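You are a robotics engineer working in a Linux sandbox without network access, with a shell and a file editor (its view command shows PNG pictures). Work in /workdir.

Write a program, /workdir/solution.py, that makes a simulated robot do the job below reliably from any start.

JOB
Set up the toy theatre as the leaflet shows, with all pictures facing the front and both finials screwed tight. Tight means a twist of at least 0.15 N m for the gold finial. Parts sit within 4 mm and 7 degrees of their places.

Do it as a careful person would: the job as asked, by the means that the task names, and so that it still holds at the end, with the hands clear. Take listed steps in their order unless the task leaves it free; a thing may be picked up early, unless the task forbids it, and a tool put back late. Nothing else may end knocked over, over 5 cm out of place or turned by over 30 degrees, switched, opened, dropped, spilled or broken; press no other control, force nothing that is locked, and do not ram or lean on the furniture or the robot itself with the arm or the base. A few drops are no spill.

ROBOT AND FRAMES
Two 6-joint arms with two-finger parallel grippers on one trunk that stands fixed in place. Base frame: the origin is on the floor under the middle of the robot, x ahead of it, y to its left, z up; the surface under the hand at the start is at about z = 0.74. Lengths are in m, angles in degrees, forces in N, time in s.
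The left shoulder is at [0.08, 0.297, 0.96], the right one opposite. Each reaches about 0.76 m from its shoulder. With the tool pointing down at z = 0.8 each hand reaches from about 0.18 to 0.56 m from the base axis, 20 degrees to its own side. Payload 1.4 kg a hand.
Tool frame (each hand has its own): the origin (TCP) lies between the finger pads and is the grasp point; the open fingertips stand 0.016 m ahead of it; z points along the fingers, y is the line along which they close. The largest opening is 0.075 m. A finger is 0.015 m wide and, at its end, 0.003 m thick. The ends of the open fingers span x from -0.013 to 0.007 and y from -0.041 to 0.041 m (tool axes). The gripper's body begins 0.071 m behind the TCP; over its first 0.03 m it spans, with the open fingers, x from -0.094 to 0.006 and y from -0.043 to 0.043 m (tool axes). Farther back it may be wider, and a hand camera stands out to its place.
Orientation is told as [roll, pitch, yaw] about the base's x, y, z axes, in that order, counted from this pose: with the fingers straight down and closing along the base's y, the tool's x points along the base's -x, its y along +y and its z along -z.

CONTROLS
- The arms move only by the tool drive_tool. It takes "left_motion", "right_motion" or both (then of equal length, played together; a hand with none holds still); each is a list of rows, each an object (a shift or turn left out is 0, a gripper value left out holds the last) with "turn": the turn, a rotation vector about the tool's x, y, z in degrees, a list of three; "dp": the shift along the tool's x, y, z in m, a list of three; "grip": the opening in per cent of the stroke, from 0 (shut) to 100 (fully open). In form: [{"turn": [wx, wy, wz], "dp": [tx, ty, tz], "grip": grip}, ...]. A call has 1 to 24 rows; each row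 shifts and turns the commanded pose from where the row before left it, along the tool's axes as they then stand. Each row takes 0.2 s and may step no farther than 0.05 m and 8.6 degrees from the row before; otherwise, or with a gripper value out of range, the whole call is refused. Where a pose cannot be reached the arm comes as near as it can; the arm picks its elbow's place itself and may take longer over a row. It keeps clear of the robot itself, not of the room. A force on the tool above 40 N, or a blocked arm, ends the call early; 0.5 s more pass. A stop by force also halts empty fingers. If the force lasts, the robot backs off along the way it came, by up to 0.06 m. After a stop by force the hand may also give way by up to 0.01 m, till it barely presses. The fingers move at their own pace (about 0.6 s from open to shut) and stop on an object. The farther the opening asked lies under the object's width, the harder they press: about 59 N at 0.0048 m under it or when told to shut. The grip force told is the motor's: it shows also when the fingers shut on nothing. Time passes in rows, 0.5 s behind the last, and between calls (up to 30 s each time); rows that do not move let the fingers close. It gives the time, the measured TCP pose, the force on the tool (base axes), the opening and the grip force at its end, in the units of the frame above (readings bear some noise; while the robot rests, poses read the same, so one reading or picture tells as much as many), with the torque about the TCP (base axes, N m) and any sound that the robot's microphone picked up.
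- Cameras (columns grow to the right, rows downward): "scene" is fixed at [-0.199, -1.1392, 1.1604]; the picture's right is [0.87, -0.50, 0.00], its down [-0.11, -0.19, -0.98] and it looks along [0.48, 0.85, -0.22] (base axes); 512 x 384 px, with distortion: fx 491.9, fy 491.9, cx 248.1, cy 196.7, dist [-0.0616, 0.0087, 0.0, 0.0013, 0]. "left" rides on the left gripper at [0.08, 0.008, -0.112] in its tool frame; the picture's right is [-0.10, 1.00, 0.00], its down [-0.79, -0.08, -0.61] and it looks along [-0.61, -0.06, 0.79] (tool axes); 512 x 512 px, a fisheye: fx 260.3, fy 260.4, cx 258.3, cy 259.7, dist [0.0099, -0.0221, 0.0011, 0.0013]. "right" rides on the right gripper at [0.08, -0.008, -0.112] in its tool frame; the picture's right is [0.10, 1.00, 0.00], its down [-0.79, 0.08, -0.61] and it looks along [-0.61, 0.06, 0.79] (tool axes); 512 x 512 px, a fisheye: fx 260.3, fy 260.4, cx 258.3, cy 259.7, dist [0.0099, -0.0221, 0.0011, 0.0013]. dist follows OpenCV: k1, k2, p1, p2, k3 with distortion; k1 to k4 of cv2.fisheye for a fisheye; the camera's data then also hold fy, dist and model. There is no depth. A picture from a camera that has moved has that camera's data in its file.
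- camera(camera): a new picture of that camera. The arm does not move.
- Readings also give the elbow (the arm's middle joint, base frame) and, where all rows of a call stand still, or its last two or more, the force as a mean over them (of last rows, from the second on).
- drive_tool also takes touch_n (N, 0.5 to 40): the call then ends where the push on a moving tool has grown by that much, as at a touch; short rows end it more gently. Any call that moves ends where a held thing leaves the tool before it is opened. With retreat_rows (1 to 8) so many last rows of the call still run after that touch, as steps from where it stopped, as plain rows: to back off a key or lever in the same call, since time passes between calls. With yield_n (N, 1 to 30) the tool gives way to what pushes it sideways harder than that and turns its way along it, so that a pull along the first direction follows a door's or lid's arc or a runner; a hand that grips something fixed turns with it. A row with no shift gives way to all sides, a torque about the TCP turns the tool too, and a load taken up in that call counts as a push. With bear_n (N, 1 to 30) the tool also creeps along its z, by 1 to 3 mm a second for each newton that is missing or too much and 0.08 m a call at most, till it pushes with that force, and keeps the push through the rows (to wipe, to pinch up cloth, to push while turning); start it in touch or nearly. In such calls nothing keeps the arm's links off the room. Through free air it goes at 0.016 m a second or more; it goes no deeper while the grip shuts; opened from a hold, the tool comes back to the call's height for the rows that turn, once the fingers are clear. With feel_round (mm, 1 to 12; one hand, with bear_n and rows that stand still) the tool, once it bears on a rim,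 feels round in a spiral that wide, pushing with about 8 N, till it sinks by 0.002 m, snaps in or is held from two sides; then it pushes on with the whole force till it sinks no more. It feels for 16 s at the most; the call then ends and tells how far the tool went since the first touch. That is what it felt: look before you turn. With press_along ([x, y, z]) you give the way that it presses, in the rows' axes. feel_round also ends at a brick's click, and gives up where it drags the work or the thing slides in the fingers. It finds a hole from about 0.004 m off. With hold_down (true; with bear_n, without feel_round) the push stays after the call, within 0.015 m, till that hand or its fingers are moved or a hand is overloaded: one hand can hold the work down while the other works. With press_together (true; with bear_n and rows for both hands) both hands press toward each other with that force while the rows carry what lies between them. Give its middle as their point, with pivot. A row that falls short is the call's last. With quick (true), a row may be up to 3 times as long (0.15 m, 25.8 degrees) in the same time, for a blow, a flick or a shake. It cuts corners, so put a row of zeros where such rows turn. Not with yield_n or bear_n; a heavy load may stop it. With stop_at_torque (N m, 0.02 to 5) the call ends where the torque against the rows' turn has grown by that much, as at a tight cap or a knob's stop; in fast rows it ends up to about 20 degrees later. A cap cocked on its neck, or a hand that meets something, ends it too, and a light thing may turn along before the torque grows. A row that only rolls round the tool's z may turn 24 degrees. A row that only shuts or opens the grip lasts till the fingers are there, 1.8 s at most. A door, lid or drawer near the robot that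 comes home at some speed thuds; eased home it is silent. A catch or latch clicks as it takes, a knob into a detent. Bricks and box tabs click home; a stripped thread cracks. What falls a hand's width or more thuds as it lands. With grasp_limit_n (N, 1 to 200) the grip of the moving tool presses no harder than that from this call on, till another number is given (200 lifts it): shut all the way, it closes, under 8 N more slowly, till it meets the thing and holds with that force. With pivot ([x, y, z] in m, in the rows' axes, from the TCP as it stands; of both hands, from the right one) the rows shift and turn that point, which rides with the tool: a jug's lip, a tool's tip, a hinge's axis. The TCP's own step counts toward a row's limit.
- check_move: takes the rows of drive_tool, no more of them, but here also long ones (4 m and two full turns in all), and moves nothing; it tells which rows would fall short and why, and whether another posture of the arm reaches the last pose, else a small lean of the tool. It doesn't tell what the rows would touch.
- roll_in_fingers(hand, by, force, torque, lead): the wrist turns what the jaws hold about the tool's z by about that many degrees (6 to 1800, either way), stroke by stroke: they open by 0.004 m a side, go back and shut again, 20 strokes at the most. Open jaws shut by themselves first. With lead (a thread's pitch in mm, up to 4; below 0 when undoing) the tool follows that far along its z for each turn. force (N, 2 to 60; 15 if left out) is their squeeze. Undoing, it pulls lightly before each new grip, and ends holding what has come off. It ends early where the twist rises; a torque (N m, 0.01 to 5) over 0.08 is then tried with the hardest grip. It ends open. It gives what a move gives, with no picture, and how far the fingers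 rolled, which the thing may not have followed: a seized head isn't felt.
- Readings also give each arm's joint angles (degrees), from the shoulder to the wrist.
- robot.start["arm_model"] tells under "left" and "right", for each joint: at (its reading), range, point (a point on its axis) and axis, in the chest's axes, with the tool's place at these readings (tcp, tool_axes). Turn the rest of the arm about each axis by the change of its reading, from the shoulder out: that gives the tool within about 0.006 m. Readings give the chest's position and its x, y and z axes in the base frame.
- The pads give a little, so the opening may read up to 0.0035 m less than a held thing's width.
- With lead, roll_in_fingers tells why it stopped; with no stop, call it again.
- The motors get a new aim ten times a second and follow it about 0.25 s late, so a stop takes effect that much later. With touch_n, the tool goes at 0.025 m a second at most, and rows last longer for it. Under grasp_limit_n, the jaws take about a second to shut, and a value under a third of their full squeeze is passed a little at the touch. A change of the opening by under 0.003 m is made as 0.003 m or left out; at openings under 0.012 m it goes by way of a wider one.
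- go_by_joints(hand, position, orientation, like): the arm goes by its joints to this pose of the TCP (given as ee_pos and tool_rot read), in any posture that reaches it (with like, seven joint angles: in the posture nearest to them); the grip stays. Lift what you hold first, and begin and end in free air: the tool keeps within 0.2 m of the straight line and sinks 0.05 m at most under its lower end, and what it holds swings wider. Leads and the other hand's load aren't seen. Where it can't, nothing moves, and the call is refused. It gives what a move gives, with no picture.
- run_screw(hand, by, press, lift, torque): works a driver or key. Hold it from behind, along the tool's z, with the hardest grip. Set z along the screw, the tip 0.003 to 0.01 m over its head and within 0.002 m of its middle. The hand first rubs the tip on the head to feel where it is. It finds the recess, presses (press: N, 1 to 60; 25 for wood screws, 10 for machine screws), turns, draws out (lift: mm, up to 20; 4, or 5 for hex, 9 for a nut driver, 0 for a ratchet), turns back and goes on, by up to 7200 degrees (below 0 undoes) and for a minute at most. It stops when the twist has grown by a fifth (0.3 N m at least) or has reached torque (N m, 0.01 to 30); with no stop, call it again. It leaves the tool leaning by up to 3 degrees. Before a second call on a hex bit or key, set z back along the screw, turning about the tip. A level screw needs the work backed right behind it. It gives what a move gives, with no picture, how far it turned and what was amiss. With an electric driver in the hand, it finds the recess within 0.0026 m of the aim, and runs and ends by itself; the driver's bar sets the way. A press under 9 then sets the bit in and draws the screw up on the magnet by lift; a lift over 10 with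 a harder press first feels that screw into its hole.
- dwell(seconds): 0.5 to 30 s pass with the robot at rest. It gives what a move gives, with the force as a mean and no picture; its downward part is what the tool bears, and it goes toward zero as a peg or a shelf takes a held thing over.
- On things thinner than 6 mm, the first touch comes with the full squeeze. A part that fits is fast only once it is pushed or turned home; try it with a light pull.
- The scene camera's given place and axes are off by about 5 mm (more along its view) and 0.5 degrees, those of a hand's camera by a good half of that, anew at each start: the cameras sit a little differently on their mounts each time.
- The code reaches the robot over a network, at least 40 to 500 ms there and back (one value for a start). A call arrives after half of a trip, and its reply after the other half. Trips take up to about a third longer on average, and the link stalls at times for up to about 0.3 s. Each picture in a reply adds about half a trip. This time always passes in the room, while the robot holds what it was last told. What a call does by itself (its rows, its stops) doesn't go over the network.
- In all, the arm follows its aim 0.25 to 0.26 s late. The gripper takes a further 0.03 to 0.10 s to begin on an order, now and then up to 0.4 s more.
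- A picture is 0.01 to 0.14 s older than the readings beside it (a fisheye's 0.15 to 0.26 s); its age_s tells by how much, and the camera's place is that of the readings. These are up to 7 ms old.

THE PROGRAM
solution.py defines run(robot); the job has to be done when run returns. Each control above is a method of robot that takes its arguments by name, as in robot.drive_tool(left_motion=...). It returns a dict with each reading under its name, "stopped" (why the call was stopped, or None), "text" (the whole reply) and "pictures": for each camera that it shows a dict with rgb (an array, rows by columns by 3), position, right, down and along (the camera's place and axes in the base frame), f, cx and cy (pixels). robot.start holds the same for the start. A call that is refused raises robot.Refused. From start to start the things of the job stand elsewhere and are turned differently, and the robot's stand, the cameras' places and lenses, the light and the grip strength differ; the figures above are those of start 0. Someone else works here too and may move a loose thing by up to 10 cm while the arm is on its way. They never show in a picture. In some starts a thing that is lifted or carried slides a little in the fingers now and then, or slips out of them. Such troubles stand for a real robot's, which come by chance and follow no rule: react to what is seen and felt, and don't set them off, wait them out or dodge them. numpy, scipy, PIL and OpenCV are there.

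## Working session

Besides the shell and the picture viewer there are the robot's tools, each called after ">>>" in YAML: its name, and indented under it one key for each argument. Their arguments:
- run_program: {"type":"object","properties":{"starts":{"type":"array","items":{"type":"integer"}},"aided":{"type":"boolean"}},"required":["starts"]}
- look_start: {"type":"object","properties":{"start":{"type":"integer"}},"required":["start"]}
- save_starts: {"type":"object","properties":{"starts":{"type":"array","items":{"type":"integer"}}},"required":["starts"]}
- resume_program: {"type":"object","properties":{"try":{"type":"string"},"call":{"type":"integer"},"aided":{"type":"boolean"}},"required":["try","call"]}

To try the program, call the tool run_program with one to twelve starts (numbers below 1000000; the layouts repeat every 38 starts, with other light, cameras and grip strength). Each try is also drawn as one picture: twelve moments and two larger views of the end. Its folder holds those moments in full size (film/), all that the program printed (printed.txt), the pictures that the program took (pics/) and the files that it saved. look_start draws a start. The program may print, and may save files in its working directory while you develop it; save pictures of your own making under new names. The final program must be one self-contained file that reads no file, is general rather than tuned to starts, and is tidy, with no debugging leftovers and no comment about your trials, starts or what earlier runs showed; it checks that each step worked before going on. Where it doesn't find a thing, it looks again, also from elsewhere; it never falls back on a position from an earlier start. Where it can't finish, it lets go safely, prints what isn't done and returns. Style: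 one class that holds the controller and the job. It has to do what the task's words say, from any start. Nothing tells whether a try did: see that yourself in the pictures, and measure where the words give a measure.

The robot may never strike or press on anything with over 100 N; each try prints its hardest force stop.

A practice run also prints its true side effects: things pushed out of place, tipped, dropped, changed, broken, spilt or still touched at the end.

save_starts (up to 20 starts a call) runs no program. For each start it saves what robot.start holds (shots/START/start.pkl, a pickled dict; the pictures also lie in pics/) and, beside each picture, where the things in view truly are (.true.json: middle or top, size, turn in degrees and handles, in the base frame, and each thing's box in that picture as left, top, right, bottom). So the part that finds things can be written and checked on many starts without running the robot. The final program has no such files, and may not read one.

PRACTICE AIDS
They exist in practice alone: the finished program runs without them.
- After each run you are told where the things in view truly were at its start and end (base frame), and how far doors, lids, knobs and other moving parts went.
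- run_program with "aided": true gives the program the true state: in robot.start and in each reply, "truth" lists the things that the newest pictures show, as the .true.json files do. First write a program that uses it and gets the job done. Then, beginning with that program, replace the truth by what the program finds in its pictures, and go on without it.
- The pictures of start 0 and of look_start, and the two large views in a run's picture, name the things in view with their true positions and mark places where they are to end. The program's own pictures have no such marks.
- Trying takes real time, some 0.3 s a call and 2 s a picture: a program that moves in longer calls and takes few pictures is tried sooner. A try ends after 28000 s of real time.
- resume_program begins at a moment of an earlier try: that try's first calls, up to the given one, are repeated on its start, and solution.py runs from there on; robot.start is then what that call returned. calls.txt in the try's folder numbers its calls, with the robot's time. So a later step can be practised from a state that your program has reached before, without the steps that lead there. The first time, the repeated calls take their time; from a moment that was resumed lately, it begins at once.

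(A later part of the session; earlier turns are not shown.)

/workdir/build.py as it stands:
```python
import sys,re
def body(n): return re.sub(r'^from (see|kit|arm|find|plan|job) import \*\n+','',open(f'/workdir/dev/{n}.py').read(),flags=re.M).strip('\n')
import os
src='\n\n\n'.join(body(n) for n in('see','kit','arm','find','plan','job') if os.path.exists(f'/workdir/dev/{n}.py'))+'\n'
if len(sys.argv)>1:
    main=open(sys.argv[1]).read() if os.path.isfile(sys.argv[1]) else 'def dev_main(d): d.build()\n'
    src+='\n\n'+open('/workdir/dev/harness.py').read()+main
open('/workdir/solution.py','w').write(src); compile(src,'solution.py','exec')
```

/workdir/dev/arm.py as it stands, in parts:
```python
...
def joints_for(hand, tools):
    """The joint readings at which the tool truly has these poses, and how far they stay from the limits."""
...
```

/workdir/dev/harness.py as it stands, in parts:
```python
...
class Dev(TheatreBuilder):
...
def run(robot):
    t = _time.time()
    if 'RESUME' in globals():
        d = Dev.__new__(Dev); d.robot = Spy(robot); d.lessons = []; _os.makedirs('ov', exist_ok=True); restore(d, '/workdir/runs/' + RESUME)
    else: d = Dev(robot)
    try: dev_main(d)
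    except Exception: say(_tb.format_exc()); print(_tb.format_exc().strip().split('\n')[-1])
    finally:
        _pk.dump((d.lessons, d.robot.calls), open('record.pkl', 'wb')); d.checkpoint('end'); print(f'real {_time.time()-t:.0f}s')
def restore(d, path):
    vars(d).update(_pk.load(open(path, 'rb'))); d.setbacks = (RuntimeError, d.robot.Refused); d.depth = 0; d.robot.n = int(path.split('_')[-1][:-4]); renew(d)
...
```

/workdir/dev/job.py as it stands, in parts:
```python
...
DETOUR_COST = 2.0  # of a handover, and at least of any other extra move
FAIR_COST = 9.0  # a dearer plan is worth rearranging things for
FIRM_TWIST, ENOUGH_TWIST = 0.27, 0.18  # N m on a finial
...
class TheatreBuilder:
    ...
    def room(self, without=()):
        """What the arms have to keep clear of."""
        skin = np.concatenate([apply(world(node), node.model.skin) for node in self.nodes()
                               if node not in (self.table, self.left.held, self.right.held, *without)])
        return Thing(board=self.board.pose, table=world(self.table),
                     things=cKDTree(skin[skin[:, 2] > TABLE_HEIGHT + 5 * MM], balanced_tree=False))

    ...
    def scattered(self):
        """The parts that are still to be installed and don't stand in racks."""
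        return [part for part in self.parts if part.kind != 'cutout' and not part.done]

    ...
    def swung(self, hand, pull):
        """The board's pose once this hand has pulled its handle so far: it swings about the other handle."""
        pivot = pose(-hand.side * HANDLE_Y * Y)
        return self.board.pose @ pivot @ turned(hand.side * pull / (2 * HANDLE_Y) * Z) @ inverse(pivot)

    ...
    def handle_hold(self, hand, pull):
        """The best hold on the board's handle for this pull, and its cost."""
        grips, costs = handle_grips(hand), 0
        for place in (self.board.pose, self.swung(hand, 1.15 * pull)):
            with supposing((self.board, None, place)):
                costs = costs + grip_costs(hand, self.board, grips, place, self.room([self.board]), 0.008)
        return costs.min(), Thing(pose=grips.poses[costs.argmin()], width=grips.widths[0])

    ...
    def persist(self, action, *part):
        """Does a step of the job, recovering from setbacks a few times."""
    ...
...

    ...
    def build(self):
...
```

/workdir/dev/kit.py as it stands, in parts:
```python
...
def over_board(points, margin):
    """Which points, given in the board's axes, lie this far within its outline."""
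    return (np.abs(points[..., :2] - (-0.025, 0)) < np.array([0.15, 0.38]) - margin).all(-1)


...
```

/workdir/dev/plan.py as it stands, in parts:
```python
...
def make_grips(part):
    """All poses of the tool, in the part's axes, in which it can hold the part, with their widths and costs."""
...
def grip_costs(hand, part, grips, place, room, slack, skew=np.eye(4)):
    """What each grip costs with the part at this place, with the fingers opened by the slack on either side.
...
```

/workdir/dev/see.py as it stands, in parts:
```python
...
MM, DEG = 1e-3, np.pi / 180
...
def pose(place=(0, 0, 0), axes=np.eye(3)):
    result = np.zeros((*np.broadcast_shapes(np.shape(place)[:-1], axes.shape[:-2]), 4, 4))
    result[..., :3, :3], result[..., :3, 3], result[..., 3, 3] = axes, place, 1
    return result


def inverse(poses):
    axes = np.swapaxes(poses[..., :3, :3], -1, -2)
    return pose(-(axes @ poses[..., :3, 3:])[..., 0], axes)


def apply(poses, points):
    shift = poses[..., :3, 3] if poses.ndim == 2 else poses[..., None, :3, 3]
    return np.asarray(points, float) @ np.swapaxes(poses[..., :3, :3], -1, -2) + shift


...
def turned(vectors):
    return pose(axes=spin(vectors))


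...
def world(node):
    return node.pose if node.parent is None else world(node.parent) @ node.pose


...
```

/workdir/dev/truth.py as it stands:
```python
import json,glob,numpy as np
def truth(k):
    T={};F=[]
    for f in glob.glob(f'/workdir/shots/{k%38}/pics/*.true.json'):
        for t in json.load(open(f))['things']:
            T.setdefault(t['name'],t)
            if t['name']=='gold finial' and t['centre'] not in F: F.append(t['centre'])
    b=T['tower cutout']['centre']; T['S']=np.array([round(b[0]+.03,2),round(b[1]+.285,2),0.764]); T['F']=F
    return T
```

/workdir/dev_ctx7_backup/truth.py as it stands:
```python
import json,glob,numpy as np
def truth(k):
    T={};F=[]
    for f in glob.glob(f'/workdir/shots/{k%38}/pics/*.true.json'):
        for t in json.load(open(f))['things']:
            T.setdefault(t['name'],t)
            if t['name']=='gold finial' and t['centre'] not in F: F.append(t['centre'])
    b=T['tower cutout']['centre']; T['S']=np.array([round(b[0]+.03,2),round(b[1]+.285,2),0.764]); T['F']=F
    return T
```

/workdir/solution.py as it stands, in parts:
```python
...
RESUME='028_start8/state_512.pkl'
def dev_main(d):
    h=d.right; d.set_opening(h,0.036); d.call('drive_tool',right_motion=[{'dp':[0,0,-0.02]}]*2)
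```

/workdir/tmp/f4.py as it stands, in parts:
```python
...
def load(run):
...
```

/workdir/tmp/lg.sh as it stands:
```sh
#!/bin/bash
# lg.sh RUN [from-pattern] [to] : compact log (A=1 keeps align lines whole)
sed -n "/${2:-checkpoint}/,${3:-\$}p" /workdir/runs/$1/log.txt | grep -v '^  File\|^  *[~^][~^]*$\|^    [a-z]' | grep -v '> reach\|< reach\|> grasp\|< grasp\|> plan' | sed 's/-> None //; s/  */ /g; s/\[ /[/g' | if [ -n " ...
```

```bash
                if ((np.abs(x) < 0.08) & (np.abs(y) < 0.11)).any() or (
                        part.kind != 'finial' and ((x > 0) & (np.abs(y) < 0.2)).any() and self.outlook(part) > 1.5 * FAIR_COST):
                    self.shelve(part)

    def next_part(self):
        """The first part that isn't installed; of the two posts, one that can be taken, and the upper one."""
        waiting = [part for part in self.parts if not part.done]
        posts = [part for part in waiting if part.kind == 'post' and part.parent is not None]
        if waiting[0].kind != 'post' or len(posts) < 2:
            return waiting[0]
        return min(posts, key=lambda post: (self.plan(post)[0] == np.inf, -apply(world(post), post.model.middle)[2]))

    def inspect(self):
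        """Looks the theatre over and takes back the parts that don't sit right."""
        hands = self.face_stage(30 * DEG)
        result = self.look(hands, [(part, self.doubt(part, hands, 1)) for part in self.parts])
        if not result.good:
            raise RuntimeError("the theatre isn't seen well")
        for part in self.parts:
            part.done = shows(result, part) and self.seated(part)

    def stand_down(self):
        for hand in self.hands:
            with suppress(*self.setbacks):
                if hand.held or hand.squeeze < 5:
                    self.withdraw(hand)
                if hand.held:
                    self.put_away(hand.held)
        for hand in self.hands:
            with suppress(*self.setbacks):
                self.park(hand)

    def build(self):
        try:
            self.find_board()
            for part in self.parts:
                part.grips = make_grips(part)
                if part.homes:
                    part.parent, part.pose = self.board, part.homes[0]
            self.search(self.scattered())
            self.persist(self.clear_stage)
            for _ in range(2):
                while not all(part.done for part in self.parts):
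                    self.persist(self.install, self.next_part())
                self.persist(self.return_board)
                self.persist(self.inspect)
                if all(part.done for part in self.parts):
                    break
        except self.setbacks as setback:
            print(setback)
        self.stand_down()
        undone = [part.name for part in self.parts if not part.done]
        print('Not done: ' + ', '.join(undone) if undone else 'The theatre is set up.')


def run(robot):
    TheatreBuilder(robot).build()
'''
open(J,'w').write(s[:a]+head+middle+tail)
sub('dev/find.py','''def agreement(views''','''def shows(result, node):
    """Whether a fit found the node's outline, as far as the pictures should show it."""
    return result.count[node.name] < 25 or result.share[node.name] > 0.4


def agreement(views''')
H='dev/harness.py'
sub(H,"'F', hand.force)","'F', s.reading(hand))")
sub(H,"F{h.force}","F{s.reading(h)}")
sub(H,"    def install(s, part):\n        s.checkpoint(part.name); return TheatreBuilder.install(s, part)\n","""    def reading(s, h): return np.array(s.robot.last.get(h.name + '_wrist_force', (0, 0, 0)))
    def persist(s, action, *part):
        s.checkpoint(part[0].name if part else 'step'); return TheatreBuilder.persist(s, action, *part)
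    def recover(s, part):
        s.checkpoint('RECOVER'); return TheatreBuilder.recover(s, part)
    def sweep(s, hand, tools, **kw):
        r = super().sweep(hand, tools, **kw)
        say('  ' * s.depth + f'#{s.robot.n} sweep {len(tools)}', r, 'J6', round(hand.joints[5] / DEG), 'Tz', hand.twist, 'F', s.reading(hand), 'err', (hand.tool.pose - tools[-1])[:3, 3] * 1e3); return r
    def plan(s, part):
        t = _time.time(); c, holds = super().plan(part)
        say('  ' * s.depth + f'#{s.robot.n} plan {part.name} {c:.1f}', *[f'{h.hand.name[0]}{h.width*1e3:.0f}' for h in holds], f'{_time.time()-t:.0f}s'); return c, holds
    def locate(s, parts, views):
        t = _time.time(); _pk.dump((parts, views, s.nodes()), open(f'views_{s.robot.n:03d}.pkl', 'wb')); r = super().locate(parts, views)
        say('  ' * s.depth + f'#{s.robot.n} locate {len(views)} views {_time.time()-t:.0f}s', *[f'{p.name} ' + ('MISSING' if p in r else str(apply(inverse(s.table.pose) @ world(p), p.model.middle) * 1e3)) for p in parts]); return r
""")
sub(H,"s.t = 0; s.calls = []","s.t = 0; s.calls = []; s.last = {}")
sub(H,"            s.calls.append(","            if name != 'camera': s.last = r\n            s.calls.append(")
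sub(H,"'close_in', 'let_go', 'target')","'close_in', 'let_go', 'target', 'stroke', 'scattered', 'swung', 'pulled', 'shut_idle', 'squeeze', 'engaged', 'seated', 'free_spots', 'handle_hold', 'next_part', 'build', 'reach', 'outlook')")
sub(H,"if k not in ('robot', 'lessons')}","if k not in ('robot', 'lessons', 'setbacks')}")
sub(H,"d.depth = 0; d.robot.n","d.setbacks = (RuntimeError, d.robot.Refused); d.depth = 0; d.robot.n")
sub(H,"        finally: s.depth -= 1\n","        except RuntimeError as e:\n            if not hasattr(e, 'told'): e.told = say(f'#{s.robot.n} !! {name}:', e)\n            raise\n        finally: s.depth -= 1\n")
old=open(H).read(); i=old.index('def renew(d):')
renew='''def renew(d):
    fresh = make_parts(); d.P = {p.name: p for p in d.parts}; d.parts = [d.P[f.name] for f in fresh]
    for f, p in zip(fresh, d.parts):
        for k, v in vars(f).items():
            if k not in ('parent', 'pose', 'done') or not hasattr(p, k): setattr(p, k, [d.P[x.name] for x in v] if k == 'posts' else v)
        p.grips = make_grips(p)
    if d.table.parent is not None:
        d.table.parent, d.table.pose = None, d.board.pose
        for p in d.parts: p.done = p.parent is d.stage
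        for h in d.hands: h.squeeze = h.twist = 0
'''
open(H,'w').write(old[:i]+renew)
old=open('dev/off.py').read(); open('dev/off.py','w').write(old[:old.index('def renew(d):')]+renew)
E
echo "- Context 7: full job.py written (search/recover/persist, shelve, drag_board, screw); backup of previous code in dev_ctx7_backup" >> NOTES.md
cat > tmp/t1.py <<'E'
import sys; sys.path.insert(0,'/workdir/dev')
from off import *
t=time.time(); d=state('020_start8/state_352.pkl'); print('load',time.time()-t)
for p in d.parts[10:]:
    t=time.time(); print(p.name,len(p.grips.poses),apply(p.pose,p.model.middle)*1e3)
    for h in d.hands:
        c=d.goal_costs(h,p,p.grips); tl=np.degrees(np.arcsin(p.grips.poses[:,2,0]))
        print(h.name,{int(a):(round(float(c[np.round(tl)==a].min()),1),len(d.stroke(h,p,p.grips.poses[np.round(tl)==a][0]))*6) for a in np.unique(np.round(tl))})
    c,H=d.plan(p); print(c,[h.hand.name for h in H],time.time()-t)
    t=time.time(); c,H,S=d.shelf(p); print('shelf',c,H.hand.name,(inverse(d.board.pose)@S)[:3,3]*1e3,time.time()-t)
E
python tmp/t1.py
```

```text
load 1.500236988067627
right finial 216 [-130.4 -329.8   -2.8]
left {-60: (inf, 24), -45: (inf, 60), -30: (inf, 0), -15: (inf, 0), 0: (inf, 0), 15: (inf, 0), 30: (inf, 0), 45: (inf, 0), 60: (inf, 0)}
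right {-60: (inf, 48), -45: (inf, 66), -30: (3.9, 156), -15: (2.2, 228), 0: (1.6, 240), 15: (inf, 66), 30: (inf, 48), 45: (inf, 42), 60: (inf, 30)}
1.8504385760789226 ['right'] 1.3222129344940186
shelf 3.03967994233568 right [-135.5 -140.6  -18. ] 5.686900854110718
left finial 216 [-119.4 -235.5   -2.8]
left {-60: (inf, 78), -45: (7.2, 84), -30: (3.6, 180), -15: (2.4, 198), 0: (inf, 54), 15: (inf, 42), 30: (inf, 36), 45: (inf, 30), 60: (inf, 18)}
right {-60: (inf, 30), -45: (7.4, 78), -30: (3.8, 162), -15: (3.0, 138), 0: (inf, 6), 15: (inf, 24), 30: (inf, 30), 45: (inf, 0), 60: (inf, 0)}
3.3148524570529814 ['right'] 1.4068896770477295
shelf 4.191477539667812 right [-140.    76.9  -18. ] 5.020261764526367
```

```bash
cd /workdir && cat > tmp/p2.py <<'E'
# offline dry run of the decisions:  p2.py K..
import sys,pickle,time,glob,os; sys.path.insert(0,'/workdir/dev')
from job import *
from truth import truth
np.set_printoptions(precision=0,suppress=True,linewidth=200)
class R: Refused=KeyError
class Dry(TheatreBuilder):
    s=''
    def find_board(s): pass
    def search(s,parts,near=()):
        if not hasattr(s,'seen'):
            s.seen=1
            for p in parts:
                p.pose=s.L[p.name]; p.parent=s.board if over_board(apply(p.pose,p.model.middle),0) else s.table
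    def plan(s,p): s.last=super().plan(p); return s.last
    def take(s,p,h): s.cur=p; s.h=h
    def withdraw(s,h): pass
    def hand_over(s,*a): pass
    def set_down(s,h,spot):
        p=s.cur; p.parent,p.pose=s.board,inverse(s.board.pose)@spot; s.s+=f' [shelve {p.name} {h.name[0]} {apply(p.pose,p.model.middle)[:2]*1e3}]'
    def drag_board(s,h,pull): s.s+=f' [drag {h.name[0]} {pull*1e3:.0f} c{s.handle_hold(h,pull)[0]:.1f}]'; s.board.pose=s.swung(h,pull)
    def insert(s,p,h):
        c,H=s.last; s.s+=f' | {p.name[:2] if p.kind=="cutout" else p.name[0]+p.name.split()[-1][:2]} {c:.1f}'+('' if p.kind=='cutout' else '>'.join(f'{x.hand.name[0]}{x.width*1e3:.0f}' for x in H))
        p.parent,p.pose=s.stage,p.place
    def screw(s,*a): pass
    press_home=watch=inspect=stand_down=screw
    def recover(s,p): raise SystemError
def setup(k):
    r=R(); r.start=pickle.load(open(f'/workdir/shots/{k}/start.pkl','rb')); d=Dry(r); S=truth(k)['S']
    d.board.pose=pose(S); d.table.parent=None; d.table.pose=pose(S); d.L=pickle.load(open(f'/workdir/tmp/lay{k}.pkl','rb'))
    return d,S
if __name__=='__main__':
  for k in map(int,sys.argv[1:]):
    d,S=setup(k); t=time.time()
    try: d.build()
    except SystemError: d.s+=' FAIL'
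    print(k,S[:2]*100,d.s,f'{time.time()-t:.0f}s',flush=True)
E
export OMP_NUM_THREADS=1 OPENBLAS_NUM_THREADS=1; (python tmp/p2.py 4 5 7 12 15 17 > tmp/o1.txt 2>&1 & python tmp/p2.py 19 25 29 33 36 37 > tmp/o2.txt 2>&1; wait); cat tmp/o1.txt tmp/o2.txt | grep -v 'is set up'
```

```text
setback: no hand can take the left post to its place
4 [52. -8.]  | fl 2.0 | cr 1.0 | pi 1.6 | oa 1.1 | to 1.1 | mo 4.3 | ni 7.6 | rpo 6.4r23>l16 FAIL 21s
5 [52. -8.]  | fl 2.0 | cr 1.0 | pi 1.5 | oa 1.1 | to 1.1 | mo 4.3 | ni 7.5 | rpo 5.0r16>l16>r16 | lpo 7.7r41>l16>r16 | aar 0.8r4 | rfi 2.6r24 | lfi 4.7r24 30s
7 [37.  2.]  | fl 1.4 | cr 0.1 | pi 0.3 | oa 0.1 | to 0.3 | mo 1.3 | ni 0.4 | lpo 0.5r16 | rpo 2.7r16>l16 | aar 0.4r24 | rfi 1.9r24 | lfi 3.8r24 26s
12 [52.  2.]  | fl 1.8 | cr 0.5 | pi 1.8 | oa 0.6 | to 1.8 | mo 4.3 [drag l 110 c0.4] | ni 1.4 | lpo 2.3r41 | rpo 3.3r16>l16 | aar 0.7r24 | rfi 2.0r24 | lfi 4.8r24 [drag l -110 c0.4] 22s
15 [47. -3.]  | fl 1.7 | cr 0.4 | pi 1.2 | oa 0.3 | to 0.6 | mo 1.9 | ni 4.3 | rpo 5.0r28>l16 | lpo 3.4l16>r16 | aar 0.5r24 | rfi 1.9r24 | lfi 4.6r24 18s
17 [47. -8.]  | fl 1.8 | cr 0.5 | pi 0.9 | oa 0.5 | to 0.6 | mo 2.2 | ni 3.0 | lpo 3.3r16>l16 | rpo 6.5r28>l16 | aar 0.5r24 | rfi 1.9r24 | lfi 3.2r24 17s
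19 [52. -8.]  | fl 2.0 | cr 1.0 | pi 1.6 | oa 1.1 | to 1.1 | mo 4.3 | ni 7.6 | lpo 3.4r16>l16 | rpo 7.2r23 | aar 0.7r24 | rfi 2.6r24 | lfi 4.7r24 15s
25 [47. -3.]  | fl 1.7 | cr 0.4 | pi 1.2 | oa 0.3 | to 0.6 | mo 1.9 | ni 4.3 | lpo 3.1r16>l16 | rpo 3.5r16>l16 | aar 0.5r24 | rfi 1.9r24 | lfi 4.5r24 18s
29 [42. -8.]  [shelve left post r [-116.  -24.]] | fl 1.7 | cr 0.4 | pi 0.5 | oa 0.2 | to 0.3 | mo 1.4 | ni 1.3 | rpo 3.8r16>l16 | lpo 3.1l16>r16 | aar 0.4r24 | rfi 1.9r24 | lfi 2.9r24 27s
33 [42.  2.]  | fl 1.4 | cr 0.1 | pi 0.5 | oa 0.2 | to 0.4 | mo 1.3 | ni 1.6 | rpo 4.5r28>l16 | lpo 6.8r16>l16>r16 | aar 0.5r24 | rfi 1.9r24 | lfi 4.9r24 20s
36 [57.  2.]  | fl 2.1 | cr 1.1 | pi 6.7 | oa 3.3 | to 7.8 [shelve right post r [ -61. -232.]] [drag l 160 c0.5] | mo 1.4 | ni 1.3 | lpo 2.6r41 | rpo 3.6r16>l16 | aar 2.1l4 | rfi 2.8r24 | lfi 5.0r24 [drag l -159 c1.0] 31s
37 [47. -3.]  [shelve left post l [-128.    5.]] | fl 1.7 | cr 0.4 | pi 1.2 | oa 0.3 | to 0.6 | mo 1.9 | ni 4.3 | lpo 2.8r16>l16 | rpo 3.9r16>l16 | aar 0.6r24 | rfi 1.9r24 | lfi 4.6r24 28s
```

```bash
cd /workdir && sed -i 's/^FAIR_COST = 9.0/FAIR_COST = 6.0/; s/self.outlook(part) > 1.5 \* FAIR_COST/self.outlook(part) > 2 * FAIR_COST/' dev/job.py && cat > tmp/t2.py <<'E'
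import sys; sys.path.insert(0,'/workdir/tmp')
from p2 import *
np.set_printoptions(precision=2)
d,S=setup(4)
for p in d.parts:
    p.grips=make_grips(p)
    if p.kind=='cutout': p.parent,p.pose=d.stage,p.place
d.search(d.scattered())
for p in d.parts[7:9]: print(p.name,p.parent.name,p.pose[:3,3]*1e3,'\n',p.pose[:3,:3], apply(p.pose,p.model.skin).min(0)*1e3,apply(p.pose,p.model.skin).max(0)*1e3)
p=d.parts[7]; h=d.right
d.parts[8].parent,d.parts[8].pose=d.stage,d.parts[8].place
for a in (0,-12,12,-24,24,-36,36,-45,45):
    sk=turned(a*DEG*Z); T=world(p)@sk@p.grips.poses; sp=joints_for(h,T)[1]; ok=(sp>2*DEG)&(T[:,2,2]<0.3)
    c=grip_costs(h,p,p.grips,world(p),d.room([p]),0.007,sk)
    print(a,ok.sum(),np.isfinite(c).sum(),c.min())
E
python tmp/t2.py; ls runs/012_start4/ov runs/012_start4/pics | head -30
```

```text
left post table [ 130.85 -424.85  -14.24] 
 [[ 0.43  0.9   0.1 ]
 [-0.06 -0.09  0.99]
 [ 0.9  -0.43  0.01]] [ 110.38 -425.55  -24.75] [ 156.76 -260.46   -1.36]
right post board [  24.45 -305.26  -10.33] 
 [[-0.01 -0.4   0.92]
 [ 0.01  0.92  0.4 ]
 [-1.    0.01 -0.  ]] [  22.49 -309.71  -18.81] [ 176.74 -215.67   -2.1 ]
0 177 0 inf
-12 183 0 inf
12 172 0 inf
-24 184 0 inf
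24 159 0 inf
-36 34 0 inf
36 137 0 inf
-45 75 0 inf
45 59 0 inf
runs/012_start4/ov:
-01_left.jpg
000_right.jpg
004_right.jpg
006_right.jpg
008_left.jpg

runs/012_start4/pics:
000_left.json
000_left.png
000_right.json
000_right.png
000_scene.json
000_scene.png
005_right.json
005_right.png
008_right.json
008_right.png
011_left.json
011_left.png
```

```bash
cd /workdir && python - <<'E'
import cv2
a=cv2.imread('runs/012_start4/pics/008_right.png'); b=cv2.imread('runs/012_start4/pics/005_right.png')
import numpy as np
cv2.imwrite('tmp/v.png',cv2.resize(np.hstack([a,b]),None,fx=1.4,fy=1.4))
E
```

```text
(no output)
```

View /workdir/tmp/v.png

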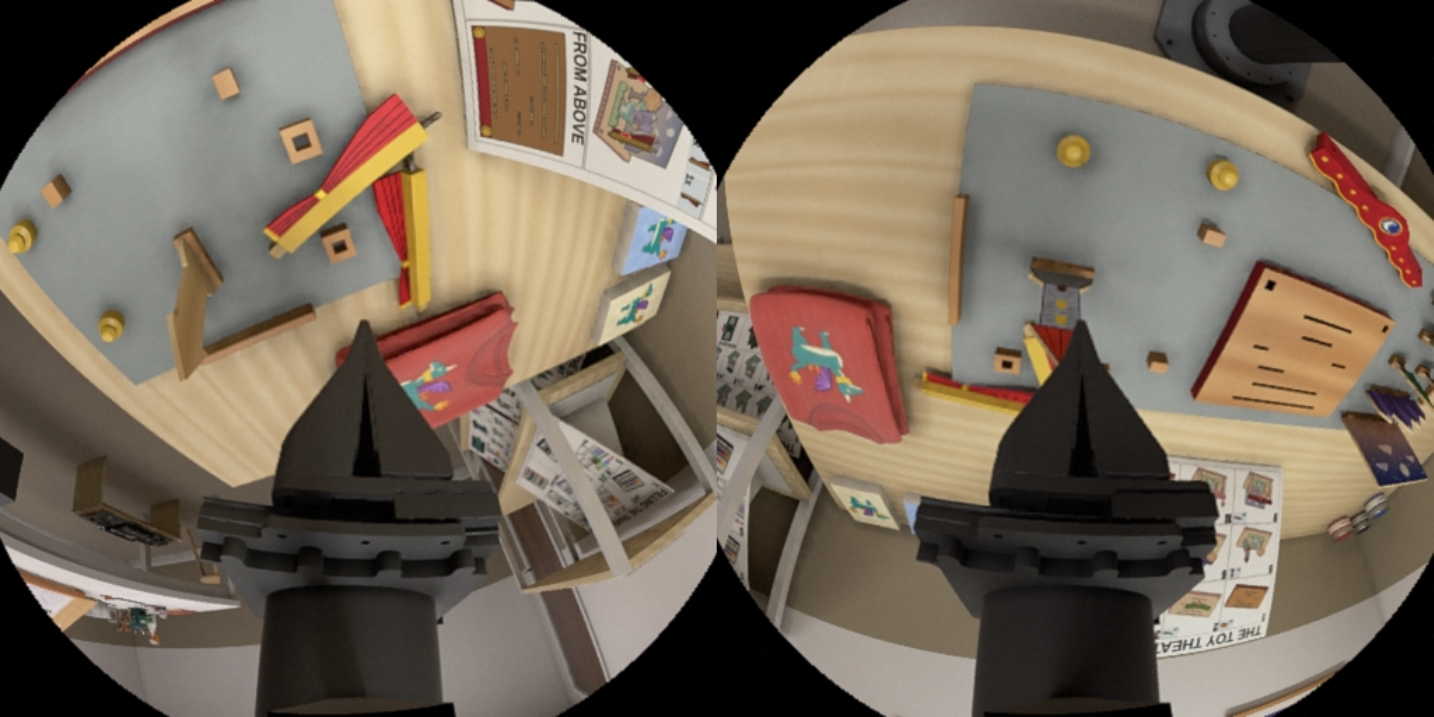

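```bash
cd /workdir && python - <<'E'
def sub(path, old, new, n=1):
    s=open(path).read(); assert s.count(old)==n,(path,old,s.count(old)); open(path,'w').write(s.replace(old,new))
J='dev/job.py'
s=open(J).read(); a=s.index('    def build(self):'); b=s.index('        except self.setbacks as setback:\n            print(setback)')
open(J,'w').write(s[:a]+'''    def prepare(self):
        self.find_board()
        for part in self.parts:
            part.grips = make_grips(part)
            if part.homes:
                part.parent, part.pose = self.board, part.homes[0]
        self.search(self.scattered())
        self.persist(self.clear_stage)

    def assemble(self):
        while not all(part.done for part in self.parts):
            self.persist(self.install, self.next_part())
        self.persist(self.return_board)
        self.persist(self.inspect)

    def build(self):
        try:
            self.prepare()
            self.assemble()
            if not all(part.done for part in self.parts):
                self.assemble()
'''+s[b:])
H='dev/harness.py'
sub(H,"restore(d, '/workdir/runs/' + RESUME)\n","restore(d, '/workdir/runs/' + RESUME); Dev.prepare = lambda s: None\n")
sub(H,"'reach', 'outlook')","'reach', 'outlook', 'prepare', 'assemble')")
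sub('build.py',"else 'def dev_main(d): d.build()\\n'","else (f'RESUME={sys.argv[1]!r}\\n' if '/' in sys.argv[1] else '')+'def dev_main(d): d.build()\\n'")
sub('build.py',"if os.path.isfile(sys.argv[1])","if sys.argv[1].endswith('.py')")
E
python build.py 020_start8/state_352.pkl && wc solution.py
```

```text
  2080  13742 113557 solution.py
```

>>> resume_program:
  try: "020_start8"
  call: 352

```text
start 8: the program ran to its end; ended at 1183 s after 285 calls; force stops 0; side effects: none; picture: runs/030_start8/film.png
truly, at the start (base frame, m): flower bank cutout middle [0.333, 0.17, 0.765], turned -90.0 degrees; creature cutout middle [0.387, 0.169, 0.796], turned -90.0 degrees; oak tree cutout middle [0.443, 0.22, 0.804], turned -90.0 degrees; pine tree cutout middle [0.443, 0.12, 0.8], turned -90.0 degrees; tower cutout middle [0.44, -0.365, 0.81], turned -90.0 degrees; mountain cutout middle [0.501, 0.17, 0.791], turned -90.0 degrees; night sky cutout middle [0.559, 0.17, 0.815], turned -90.0 degrees; left curtain post middle [0.545, -0.323, 0.829], turned -90.0 degrees; right curtain post middle [0.391, -0.354, 0.754], turned -2.0 degrees; theatre arch middle [0.445, -0.25, 0.774], turned -180.0 degrees; gold finial middle [0.35, -0.315, 0.759], turned -90.0 degrees; gold finial middle [0.339, -0.41, 0.759], turned 102.0 degrees; theatre parts board middle [0.445, -0.08, 0.752], turned -90.0 degrees; theatre stage middle [0.47, -0.08, 0.755], turned -90.0 degrees
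truly, at the end (base frame, m): flower bank cutout middle [0.42, -0.08, 0.772], turned -90.0 degrees; creature cutout middle [0.444, -0.083, 0.804], turned -90.0 degrees; oak tree cutout middle [0.469, -0.022, 0.811], turned -90.0 degrees; pine tree cutout middle [0.468, -0.152, 0.807], turned -90.0 degrees; tower cutout middle [0.492, -0.122, 0.817], turned -90.0 degrees; mountain cutout middle [0.516, -0.08, 0.799], turned -90.0 degrees; night sky cutout middle [0.54, -0.08, 0.823], turned -90.0 degrees; left curtain post middle [0.4, 0.007, 0.835], turned -94.0 degrees; right curtain post middle [0.4, -0.166, 0.835], turned -93.0 degrees; theatre arch middle [0.398, -0.079, 0.909], turned -90.0 degrees; gold finial middle [0.4, 0.02, 0.921], turned -96.0 degrees; gold finial middle [0.399, -0.179, 0.921], turned 136.0 degrees; theatre stage middle [0.47, -0.08, 0.755], turned -90.0 degrees; theatre parts board middle [0.445, -0.08, 0.752], turned -90.0 degrees
The theatre is set up.
real 1438s
```

```bash
cd /workdir && W=170 tmp/lg.sh 030_start8 | grep -v '< move\|set_opening' | head -150
```

```text
== checkpoint 352 right finial t=0
#352 > install right finial
 #352 plan right finial 1.9 r24 0s
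 #352 > take right finial thing
 #354 < travel right [326.6 -411.9 808.2] -> True 2.3s F[0.1 0.2 0.8] w38.1 err[1.2 1.4 1.9 0.3 -0.3 0.4]
 seen 0.97 col 0.71
 seen 0.92 col 0.70
 seen 0.93 col 0.66
 #361 < take 19.0s 
 #362 > insert right finial right
 #363 < travel right [392.5 -183.5 967.9] -> True 4.9s F[-1.2 0. -0.8] w22.3 err[1.6 -1.1 -3.6 -0.1 0.3 0.1]
 seen 0.89 col 0.70 miss [2.7 -0.2 35.6 2.7 -0.2 35.6] tilt [-0.3 -0. -0.1]
 #364 > stand_by right finial right array
 #364 > aim left array 0.19 0.6109 [[0.4 -0.3 1.1]] [[array,array],[array,array],[array,array],[array,array]]
 #365 < travel left [369.7 -18.6 1058.5] -> True 4.4s F[-1.3 0.6 -1.7] w0.0 err[0. 1.2 0.9 -0.1 0.3 0.4]
 #365 < aim -> True 5.8s 
 #365 < stand_by -> [right,left] 5.8s 
 seen 0.88 col 0.59 miss [3. 2.5 35.6 3. 2.5 35.6] tilt [-0.2 -0.1 -0.2]
 #367 > peck right finial right [right,left]
 seen 0.88 col 0.59 miss [-0.3 0.1 15.9 -0.3 0.1 15.9] tilt [0. -0. 0.1]
 seen 0.88 col 0.58 miss [0.2 0.9 5.4 0.2 0.9 5.4] tilt [0.2 -0.2 0.3]
 #373 < peck 12.8s 
 #373 < insert -> [right,left] 26.7s 
 #373 > screw right finial right [right,left]
 #375 sweep 30 False J6 -109 Tz 0.05 F [1.6 0.3 -0.9] err [0.1 0.3 -2. ]
 #378 sweep 40 False J6 112 Tz -0.06 F [1.5 0.5 -0.7] err [0.1 0. 0.5]
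 seen 0.96 col 0.64 miss [-0.5 0.6 4.8 -0.5 0.6 4.8] tilt [0. 0.5 -174.1]
 #383 sweep 39 False J6 -109 Tz 0.05 F [0.4 0.2 2.4] err [-1.1 0.5 4.9]
 #386 sweep 40 False J6 112 Tz -0.08 F [1.3 0.2 0.6] err [0.5 0.1 -0. ]
 #389 sweep 39 False J6 -109 Tz 0.06 F [3. -0.7 0. ] err [-0.3 0. -0.9]
 #392 sweep 40 False J6 112 Tz -0.05 F [1.5 1.2 0.5] err [0.4 0. 0.5]
 seen 0.95 col 0.67 miss [-0.1 0.3 4.2 -0.1 0.3 4.2] tilt [0. 0.5 -174.1]
 #397 sweep 39 False J6 -108 Tz 0.05 F [0.4 -0.8 -0.7] err [-0.1 -0.5 -0.3]
 #400 sweep 40 False J6 112 Tz -0.01 F [1.3 1.4 0.5] err [0.3 0.6 0.7]
 #403 sweep 39 False J6 -109 Tz 0.02 F [1.6 0.1 0.1] err [-0.2 0.2 0.4]
 #406 sweep 40 False J6 112 Tz -0.03 F [2. 0.7 0.7] err [0.3 -0.2 1.2]
 seen 0.97 col 0.68 miss [0.3 0. 3.5 0.3 0. 3.5] tilt [-0. 0.5 -174.1]
 #411 sweep 39 False J6 -109 Tz 0.05 F [0.7 -0.1 0.2] err [-0.3 0. 0.5]
 #414 sweep 40 False J6 112 Tz -0.02 F [0.9 0.6 0.6] err [-0. -0.5 0.9]
 #417 sweep 39 False J6 -109 Tz 0.09 F [1.7 0.8 0.9] err [-0.3 0.5 0.4]
 #420 sweep 40 False J6 112 Tz 0.0 F [-1.9 0.2 0.1] err [0.8 0.8 0.2]
 seen 0.93 col 0.69 miss [0.1 0.1 2. 0.1 0.1 2. ] tilt [-0.1 0.5 -174.1]
 #425 sweep 39 False J6 -109 Tz 0.06 F [1.4 0.2 0.8] err [-0.5 -0.1 -0.1]
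 #428 sweep 40 False J6 112 Tz -0.02 F [1. 0.6 0.8] err [1.4 0.4 0.6]
 #431 sweep 39 False J6 -109 Tz 0.01 F [0.4 0.1 -0.4] err [-0.4 0.2 0.2]
 #434 sweep 40 False J6 112 Tz 0.0 F [0.7 0.9 0.7] err [0.7 -0.3 0.5]
 seen 0.93 col 0.63 miss [0.4 -0.1 1.2 0.4 -0.1 1.2] tilt [-0.1 0.6 -174.1]
 #438 drive_tool ! stopped in row 22 (right hand): the torque grew by the amount asked; the commanded pose is now the measured one ['stopped in row 22 (right hand): the t
 #438 sweep 39 True J6 -6 Tz 0.02 F [-0.4 -0.7 0.3] err [-2.6 -4.6 0.8]
 #440 sweep 22 False J6 112 Tz -0.05 F [1.4 0.6 0.5] err [0.5 0.5 0.4]
 seen 0.92 col 0.66 miss [0.4 -0.1 0.5 0.4 -0.1 0.5] tilt [-0.1 0.6 -174.1]
 #442 > tighten right finial right array
 #443 sweep 1 False J6 106 Tz 0.05 F [-1.4 -1. 0.3] err [-0.4 -0.6 -0.2]
 #444 sweep 1 False J6 100 Tz 0.01 F [-0.4 -1. -0.9] err [-0.3 -0.2 -1.2]
 #445 sweep 1 False J6 94 Tz 0.03 F [-1. -1.1 0.2] err [-0.2 -0.3 -0.8]
 #446 sweep 1 False J6 87 Tz 0.05 F [-2.7 -0.2 -0.6] err [0.2 0.1 -1.5]
 #447 sweep 1 False J6 82 Tz 0.03 F [-0.9 -0.5 -0.6] err [-0.6 -0.5 -1.1]
 #448 sweep 1 False J6 75 Tz 0.04 F [-1.4 -0.2 -0.8] err [-0.2 -0.1 -0.5]
 #449 sweep 1 False J6 70 Tz 0.0 F [-1.3 -0.5 -0.7] err [-0.1 -0.5 -0.8]
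 #450 sweep 1 False J6 64 Tz 0.08 F [-0.9 0.1 0.4] err [-0.3 -0. -1. ]
 #451 sweep 1 False J6 58 Tz 0.0 F [-0.7 0.1 -0.7] err [-0.3 0.5 -1. ]
 #452 sweep 1 False J6 53 Tz 0.03 F [-1.5 0.1 -0.3] err [-1. 0.1 -1.2]
 #453 sweep 11 False J6 112 Tz -0.05 F [1.1 1.8 0.4] err [1.3 -0.1 0.5]
 #455 sweep 1 False J6 107 Tz 0.21 F [-2. -0.9 -0.9] err [0.8 0.6 0.5]
 #456 sweep 1 False J6 101 Tz 0.25 F [-0.6 -0.1 0.8] err [0.7 0.8 0.5]
 #457 sweep 1 False J6 95 Tz 0.29 F [-0.6 -0.9 0.6] err [0.8 0.2 0.5]
 #458 sweep 1 False J6 89 Tz 0.38 F [-2.1 -1.9 0.2] err [1.2 -0.2 0.7]
 #458 < tighten -> True 32.8s 
 #459 < screw 513.4s 
 seen 0.92 col 0.58 miss [0.1 -0. 1. 0.1 -0. 1. ] tilt [-0.1 0.6 -174.1]
#462 < install 567.5s 
== checkpoint 462 left finial t=783.1
#462 > install left finial
 #462 plan left finial 3.3 r24 1s
 #462 > take left finial thing
 #464 < travel right [332.1 -316.9 807.8] -> True 3.5s F[0. -0.2 1.3] w36.3 err[1. 0.6 3. 0. 0.2 0.4]
 seen 0.93 col 0.60
 seen 0.91 col 0.51
 seen 0.93 col 0.40
 #471 < take 16.2s 
 #472 > insert left finial right
 #472 > park left
 #473 < travel left [270. 360. 970.] -> True 4.3s F[1.8 -1. 1.2] w0.0 err[1.1 -1.9 -0.4 -0.3 -0.1 0.2]
 #473 < park -> True 4.3s 
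 #474 < travel right [396. 13.4 967.1] -> True 6.8s F[1.9 1.4 0.8] w22.3 err[0.1 -0.7 1.8 0.1 -0.4 -0.4]
 seen 0.89 col 0.66 miss [0.2 1.4 39.6 0.2 1.4 39.6] tilt [-0. -0.6 -0.6]
 #475 > stand_by left finial right array
 #475 > aim left array 0.19 0.6109 [[0.4 -0.1 1.1]] [[array,array],[array,array],[array,array],[array,array]]
 #476 < travel left [382.1 153.5 1092.7] -> True 7.2s F[-0.5 -0.3 -1.6] w0.0 err[-1.3 1.9 -3.1 0.5 1. 0.8]
 #476 < aim -> True 8.5s 
 #476 < stand_by -> [right,left] 8.5s 
 seen 0.89 col 0.52 miss [-0. 2. 40.5 -0. 2. 40.5] tilt [0.1 -0.6 -0.5]
 #478 > peck left finial right [right,left]
 seen 0.89 col 0.50 miss [-1.1 0.8 15.6 -1.1 0.8 15.6] tilt [-0.1 0.1 0.2]
 seen 0.92 col 0.50 miss [-0.2 0.3 6.4 -0.2 0.3 6.4] tilt [0.5 -0.1 0.1]
 #484 < peck 13.2s 
 #484 < insert -> [right,left] 36.2s 
 #484 > screw left finial right [right,left]
 #485 sweep 17 False J6 -61 Tz 0.0 F [-1.5 -1.1 -1.2] err [-2.1 0.9 -0. ]
 #487 sweep 22 False J6 64 Tz 0.01 F [1.7 2.1 0.6] err [-0.1 -0.1 -0.5]
 seen 0.98 col 0.45 miss [-0.5 1.6 6.6 -0.5 1.6 6.6] tilt [-0.2 1. -95.7]
 #491 sweep 21 False J6 -60 Tz 0.02 F [2.2 1.5 3.2] err [-0.6 1. 5.1]
 #493 sweep 22 False J6 64 Tz -0.03 F [-1.7 -1.6 -0.7] err [0. 0.1 -0. ]
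 #495 sweep 21 False J6 -61 Tz 0.01 F [-1.8 -0.4 -0.1] err [-0.1 1.2 -0.1]
 #497 sweep 22 False J6 64 Tz -0.03 F [-1.4 -0.5 -0.7] err [-0.2 0.4 0.2]
 seen 0.98 col 0.47 miss [-0.5 1.2 5.7 -0.5 1.2 5.7] tilt [-0.2 1. -95.7]
 #501 sweep 21 False J6 -60 Tz 0.07 F [-1.2 -0.5 0.6] err [-0.8 0.9 -0.2]
 #503 sweep 22 False J6 64 Tz -0.02 F [3.2 2.1 0.5] err [0.8 1.6 -0.4]
 #505 sweep 21 False J6 -61 Tz 0.06 F [-1.3 -1.9 -0.1] err [-0.6 0.5 -0.5]
 #507 sweep 22 False J6 64 Tz -0.04 F [0.1 -0.3 0.2] err [1.2 0.5 -0.4]
 seen 0.93 col 0.48 miss [-0.4 1.1 5.2 -0.4 1.1 5.2] tilt [-0.2 1. -95.7]
 #511 sweep 21 False J6 -60 Tz 0.1 F [0.8 1.4 1.9] err [-0.6 0.7 -0.4]
 #513 sweep 22 False J6 63 Tz -0.01 F [-2.5 -2.5 -0.2] err [-0.2 0.6 -0.4]
 #515 sweep 21 False J6 -61 Tz 0.04 F [-0.5 -1. -0.1] err [-0.6 0.5 -0.4]
 #517 sweep 22 False J6 64 Tz 0.0 F [1.8 2.3 1.2] err [-0.1 0.1 -0.4]
 seen 0.94 col 0.46 miss [-0.4 0.8 4.4 -0.4 0.8 4.4] tilt [-0.2 1. -95.7]
 #521 sweep 21 False J6 -61 Tz 0.03 F [-2. -2.4 -0.1] err [-0.6 1.1 -0.6]
 #523 sweep 22 False J6 64 Tz -0.01 F [-2.7 -1.3 -0.5] err [-0.5 0.5 -0.4]
 #525 sweep 21 False J6 -61 Tz 0.1 F [-1.3 -2.1 -0.1] err [-0.1 0.8 -0.5]
 #527 sweep 22 False J6 64 Tz 0.0 F [-2.2 -1.4 -1.6] err [0.4 0.4 -1.2]
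 seen 0.96 col 0.47 miss [-0.4 0.8 3.8 -0.4 0.8 3.8] tilt [-0.2 1. -95.7]
 #531 sweep 21 False J6 -61 Tz 0.01 F [-0.8 -2.2 0.5] err [1.5 0.3 -0.2]
 #533 sweep 22 False J6 64 Tz -0.04 F [-1.9 -1.1 -0.6] err [0.1 0.6 0. ]
 #535 sweep 21 False J6 -61 Tz 0.06 F [-1.2 -1.2 -0.4] err [-0.4 0.2 -0.3]
 #537 sweep 22 False J6 64 Tz -0.01 F [-1.7 -1.1 -1. ] err [-0.1 -0.1 -0.3]
 seen 0.95 col 0.47 miss [-0.4 0.7 3.1 -0.4 0.7 3.1] tilt [-0.2 1. -95.7]
 #541 sweep 21 False J6 -61 Tz 0.03 F [-1.3 -0.7 0.5] err [0.2 0.8 -0.4]
 #543 sweep 22 False J6 64 Tz -0.01 F [-1.6 -0.2 -1.5] err [0.3 0.2 -0.8]
 #545 sweep 21 False J6 -61 Tz 0.08 F [-1.9 -3.6 -0.7] err [1.5 -0.4 0.1]
 #547 sweep 22 False J6 64 Tz 0.01 F [-0.9 0.3 -0.4] err [0.3 0.5 -0.7]
 seen 0.94 col 0.47 miss [-0.4 0.8 2.2 -0.4 0.8 2.2] tilt [-0.2 1. -95.7]
 #551 sweep 21 False J6 -60 Tz 0.09 F [-1.7 -0.8 -0.3] err [-0.1 -0.2 -0.5]
 #553 sweep 22 False J6 63 Tz 0.01 F [-0.3 -0.5 0.2] err [0.4 1. -0.4]
 #555 sweep 21 False J6 -61 Tz 0.03 F [-0.6 -0.9 -0.5] err [-0.1 0.6 -0.2]
 #557 sweep 22 False J6 64 Tz -0.03 F [-3.7 -3.4 -1.4] err [-0.1 0.3 -0.9]
 seen 0.95 col 0.48 miss [-0.4 0.7 1.6 -0.4 0.7 1.6] tilt [-0.2 1.1 -95.7]
 #561 sweep 21 False J6 -61 Tz 0.04 F [-0.9 -1.5 -0.6] err [1.4 0.7 -0.3]
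 #563 sweep 22 False J6 63 Tz -0.05 F [-1. 0. -0.1] err [0.4 -0.1 -0.6]
 #565 sweep 21 False J6 -60 Tz 0.07 F [-2.2 -1.3 -0.4] err [0.2 0.2 -0.5]
 #567 sweep 22 False J6 64 Tz -0.03 F [-2.3 -1.4 -0.9] err [0.4 0.1 -1.1]
 seen 0.95 col 0.48 miss [-0.5 0.9 0.8 -0.5 0.9 0.8] tilt [-0.2 1.1 -95.7]
 #571 drive_tool ! stopped in row 9 (right hand): the torque grew by the amount asked; the commanded pose is now the measured one ['stopped in row 9 (right hand): the tor
 #571 sweep 21 True J6 18 Tz -0.1 F [-4.1 -2.8 -3.1] err [1.2 -1.6 -0.8]
 #573 sweep 9 False J6 64 Tz -0.03 F [2.2 2.3 -0.1] err [-0. -0.5 0.2]
 seen 0.95 col 0.47 miss [-0.3 0.6 0.7 -0.3 0.6 0.7] tilt [-0.2 1.1 -95.7]
 #575 > tighten left finial right array
 #576 sweep 1 False J6 58 Tz 0.02 F [1.7 0.6 0.8] err [0.4 -0.1 -0.3]
 #577 sweep 1 False J6 52 Tz 0.03 F [0.9 1.1 -0.1] err [1.1 -0.6 0.3]
 #578 sweep 1 False J6 46 Tz 0.03 F [1.2 1.2 0.6] err [0.6 -0.1 1.1]
 #579 sweep 1 False J6 40 Tz -0.01 F [1.5 1.2 0.8] err [0.9 -0.4 0.4]
```

```bash
cd /workdir && W=200 tmp/lg.sh 030_start8 '#587' | cut -c1-200; A=1 W=900 tmp/lg.sh 030_start8 'inspect' | grep align; ls runs/030_start8; cat runs/030_start8/printed.txt; tail -3 runs/030_start8/calls.txt
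```

```text
 #587 < set_opening right 0 3.4s F[0.6 0.8 -0.2] w22.0
 #588 sweep 1 False J6 58 Tz 0.06 F [2.8 1.7 1.5] err [-0.6 2.4 -0.2]
 #589 sweep 1 False J6 52 Tz 0.02 F [1.3 2. 0.1] err [-0. 2.6 -0.5]
 #590 sweep 1 False J6 46 Tz 0.03 F [1.1 1.5 -0.8] err [0.5 2.4 -0.5]
 #591 sweep 1 False J6 40 Tz 0.05 F [1.6 2.3 0.3] err [0.9 2.4 -0.4]
 #592 sweep 1 False J6 34 Tz 0.06 F [1.9 1.5 -0.8] err [0.4 3.3 -0.7]
 #593 sweep 1 False J6 28 Tz 0.07 F [3.1 2.7 1.1] err [1.1 2.1 -0.4]
 #594 sweep 1 False J6 22 Tz 0.07 F [0.1 -0.4 -1.2] err [1.1 2.4 -0.7]
 #595 sweep 1 False J6 17 Tz 0.07 F [2.1 2.2 0.1] err [1.4 2. -0.5]
 #596 sweep 1 False J6 11 Tz 0.1 F [-1.4 -1.2 0.7] err [1.7 1.9 -0.8]
 #597 sweep 1 False J6 5 Tz 0.09 F [3. 2.9 0.6] err [1.6 1.7 -0.2]
 #597 < tighten -> False 67.2s 
 #598 < set_opening right 0.036 2.0s F[2. 2. 0.8] w36.0
 #599 sweep 11 False J6 64 Tz -0.03 F [-2.1 -2.1 -0.5] err [0.1 0. -0.6]
 seen 0.97 col 0.49 miss [-0.3 0.1 0.7 -0.3 0.1 0.7] tilt [-0.2 1.1 -95.7]
 #602 < set_opening right 0 2.6s F[-0.6 -0.9 -0.4] w22.3
 #603 drive_tool ! stopped in row 18 (right hand): the torque grew by the amount asked; the commanded pose is now the measured one ['stopped in row 18 (right hand): the torque grew by the amount asked
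 #603 sweep 21 True J6 -39 Tz -0.02 F [0.2 -0.3 -0.2] err [-0.6 -1. -0.1]
 #604 < set_opening right 0.036 2.2s F[-0.5 -0.2 -1. ] w36.3
 #605 sweep 18 False J6 64 Tz 0.0 F [-1.1 -1.5 -0.3] err [-0.6 -0.5 -1.7]
 seen 0.94 col 0.49 miss [-0.4 0.6 0.6 -0.4 0.6 0.6] tilt [-0.2 1.1 -95.7]
 #607 > tighten left finial right array
 #608 sweep 1 False J6 58 Tz 0.02 F [2.3 1.8 0.8] err [0.3 -1. -1.7]
 #609 sweep 1 False J6 52 Tz 0.03 F [0.2 0.1 -0.3] err [1. 0.3 -0.6]
 #610 sweep 1 False J6 46 Tz -0.02 F [0.7 0. 0.1] err [0.2 -1.3 -0.5]
 #611 sweep 1 False J6 39 Tz 0.05 F [3. 1.9 0.3] err [0.1 -0.6 -0.5]
 #612 sweep 1 False J6 34 Tz 0.06 F [-0.4 -0.2 -0.1] err [0.1 -0.7 -0.5]
 #613 sweep 1 False J6 28 Tz 0.01 F [1.3 1.7 1.2] err [0.4 -0.8 -0.7]
 #614 sweep 1 False J6 22 Tz 0.01 F [0.9 1.2 0.9] err [0.7 -0.4 -0.3]
 #615 sweep 1 False J6 16 Tz 0.03 F [1. 1.5 1.1] err [1.1 -0.4 -0.3]
 #616 sweep 1 False J6 10 Tz 0.0 F [2.5 0.9 1.2] err [0.8 -0.8 -0.8]
 #617 sweep 1 False J6 4 Tz 0.04 F [-1.3 -1. -0.8] err [-0.1 -0.8 -0.9]
 #618 sweep 11 False J6 64 Tz 0.04 F [-2.1 -2.5 -1.1] err [-0.4 -0.1 -2.2]
 #619 < set_opening right 0 2.8s F[-7.1 -5.2 0.6] w22.3
 #620 sweep 1 False J6 58 Tz 0.12 F [2.1 1.8 1.1] err [-1. 1.4 -1. ]
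 #621 sweep 1 False J6 52 Tz 0.16 F [-0.2 0.5 -0.4] err [-0.3 1.2 -0.8]
 #622 sweep 1 False J6 46 Tz 0.13 F [1.2 1.9 1. ] err [-0.2 0.8 -0.8]
 #623 sweep 1 False J6 40 Tz 0.18 F [-0.6 -0.4 -0.3] err [0.3 0.8 -0.8]
 #624 sweep 1 False J6 35 Tz 0.16 F [1.7 2.2 0.7] err [0.2 0.6 -0.6]
 #625 sweep 1 False J6 29 Tz 0.18 F [0.2 0.7 0.1] err [0.4 0.9 -0.7]
 #626 sweep 1 False J6 24 Tz 0.36 F [2.2 2.3 1.5] err [1. 0.5 -0.5]
 #626 < tighten -> True 52.5s 
 #627 < set_opening right 0.036 2.9s F[2.1 1.7 0.4] w36.0
 #627 < screw 792.2s 
 #628 < move right [395.3 6.4 967.5] 1.7s F[1. 1.2 0.1] w36.0 err[0.2 -0.7 0.8 0. -0.2 0.4]
 seen 0.95 col 0.55 miss [-0.6 0.5 0.2 -0.6 0.5 0.2] tilt [-0.1 1.1 -95.7]
#630 < install 851.4s 
== checkpoint 630 step t=1165.1
#630 > return_board
#630 < return_board 0.0s 
== checkpoint 630 step t=1165.1
#630 > inspect
 #630 > face_stage 0.5236
 #630 > aim left array 0.26 0.5236 []
 #631 < travel left [475.2 34.4 915.7] -> True 3.2s F[3.7 0.5 0.6] w0.0 err[1.5 2.7 1.9 0.6 -0.6 0.8]
 #631 < aim -> True 4.2s 
 #632 < set_opening right 0 0.7s F[-1.9 -0.9 -1.7] w0.0
 #632 > aim right array 0.26 0.5236 [[0.4 0.2 0.9]]
 #633 < travel right [492.9 -159. 934.5] -> True 2.9s F[4.2 0.3 1. ] w0.0 err[1.5 -1.3 3.4 -0.2 -0.5 -0.2]
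 #633 < aim -> True 4.2s 
 #633 < face_stage -> [left,right] 9.1s 
#635 < inspect 11.7s 
#635 > stand_down
 #635 > park left
 #636 < travel left [270. 360. 970.] -> True 3.3s F[-2. 1. -1.3] w0.0 err[1. -1.2 4.4 -0. -0.3 0.1]
 #636 < park -> True 3.3s 
 #636 > park right
 #637 < travel right [270. -360. 970.] -> True 2.3s F[1.7 -0.5 1.8] w0.0 err[2.1 0.3 -0.8 0.2 -0.1 0.6]
 #637 < park -> True 2.3s 
#637 < stand_down 5.6s 
== checkpoint 637 end t=1183.0
 #635 align ok 0.9s [(1945, 0.84), (2356, 0.76)] {'stage': (537, 0.89), 'flower bank': (167, 0.77), 'creature': (219, 0.88), 'pine tree': (226, 0.77), 'oak tree': (254, 0.81), 'tower': (204, 0.57), 'mountain': (430, 0.86), 'night sky': (647, 0.68), 'left post': (242, 0.95), 'right post': (291, 0.9), 'arch': (196, 0.86), 'right finial': (114, 0.79), 'left finial': (101, 0.68)} l[-0.1 -0.4 -0.7 -0. 0.2 -0.2] r[0.4 -0.5 0.5 -0. 0.1 0.1] pt[0.3 0.1 -0. 0. -0.2 0.2] pt[0.3 -0.1 -0. 0.1 -0.7 -0.2] pt[0.1 0. 0.1 0. -0.3 -0.2] pt[0.5 0.1 0.2 -0. -0.3 -0.3] pt[0.2 -0.1 0. 0.1 -0.2 0.4] pt[-0. -0. -0.1 0.1 -0.1 0. ] pt[-0.1 -0.2 0.2 0.1 -0.1 0. ] pt[-0.4 0. 0.1 0. 0. -1. ] pt[-0.3 -0.1 0.1 0.3 0.4 -1.6]
calls.txt
film
film.png
log.txt
ov
pics
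printed.txt
record.pkl
solution.py
state_352.pkl
state_462.pkl
state_630.pkl
state_637.pkl
The theatre is set up.
real 1438s
635 1175.2 s camera
636 1179.8 s drive_tool
637 1183.0 s drive_tool
```

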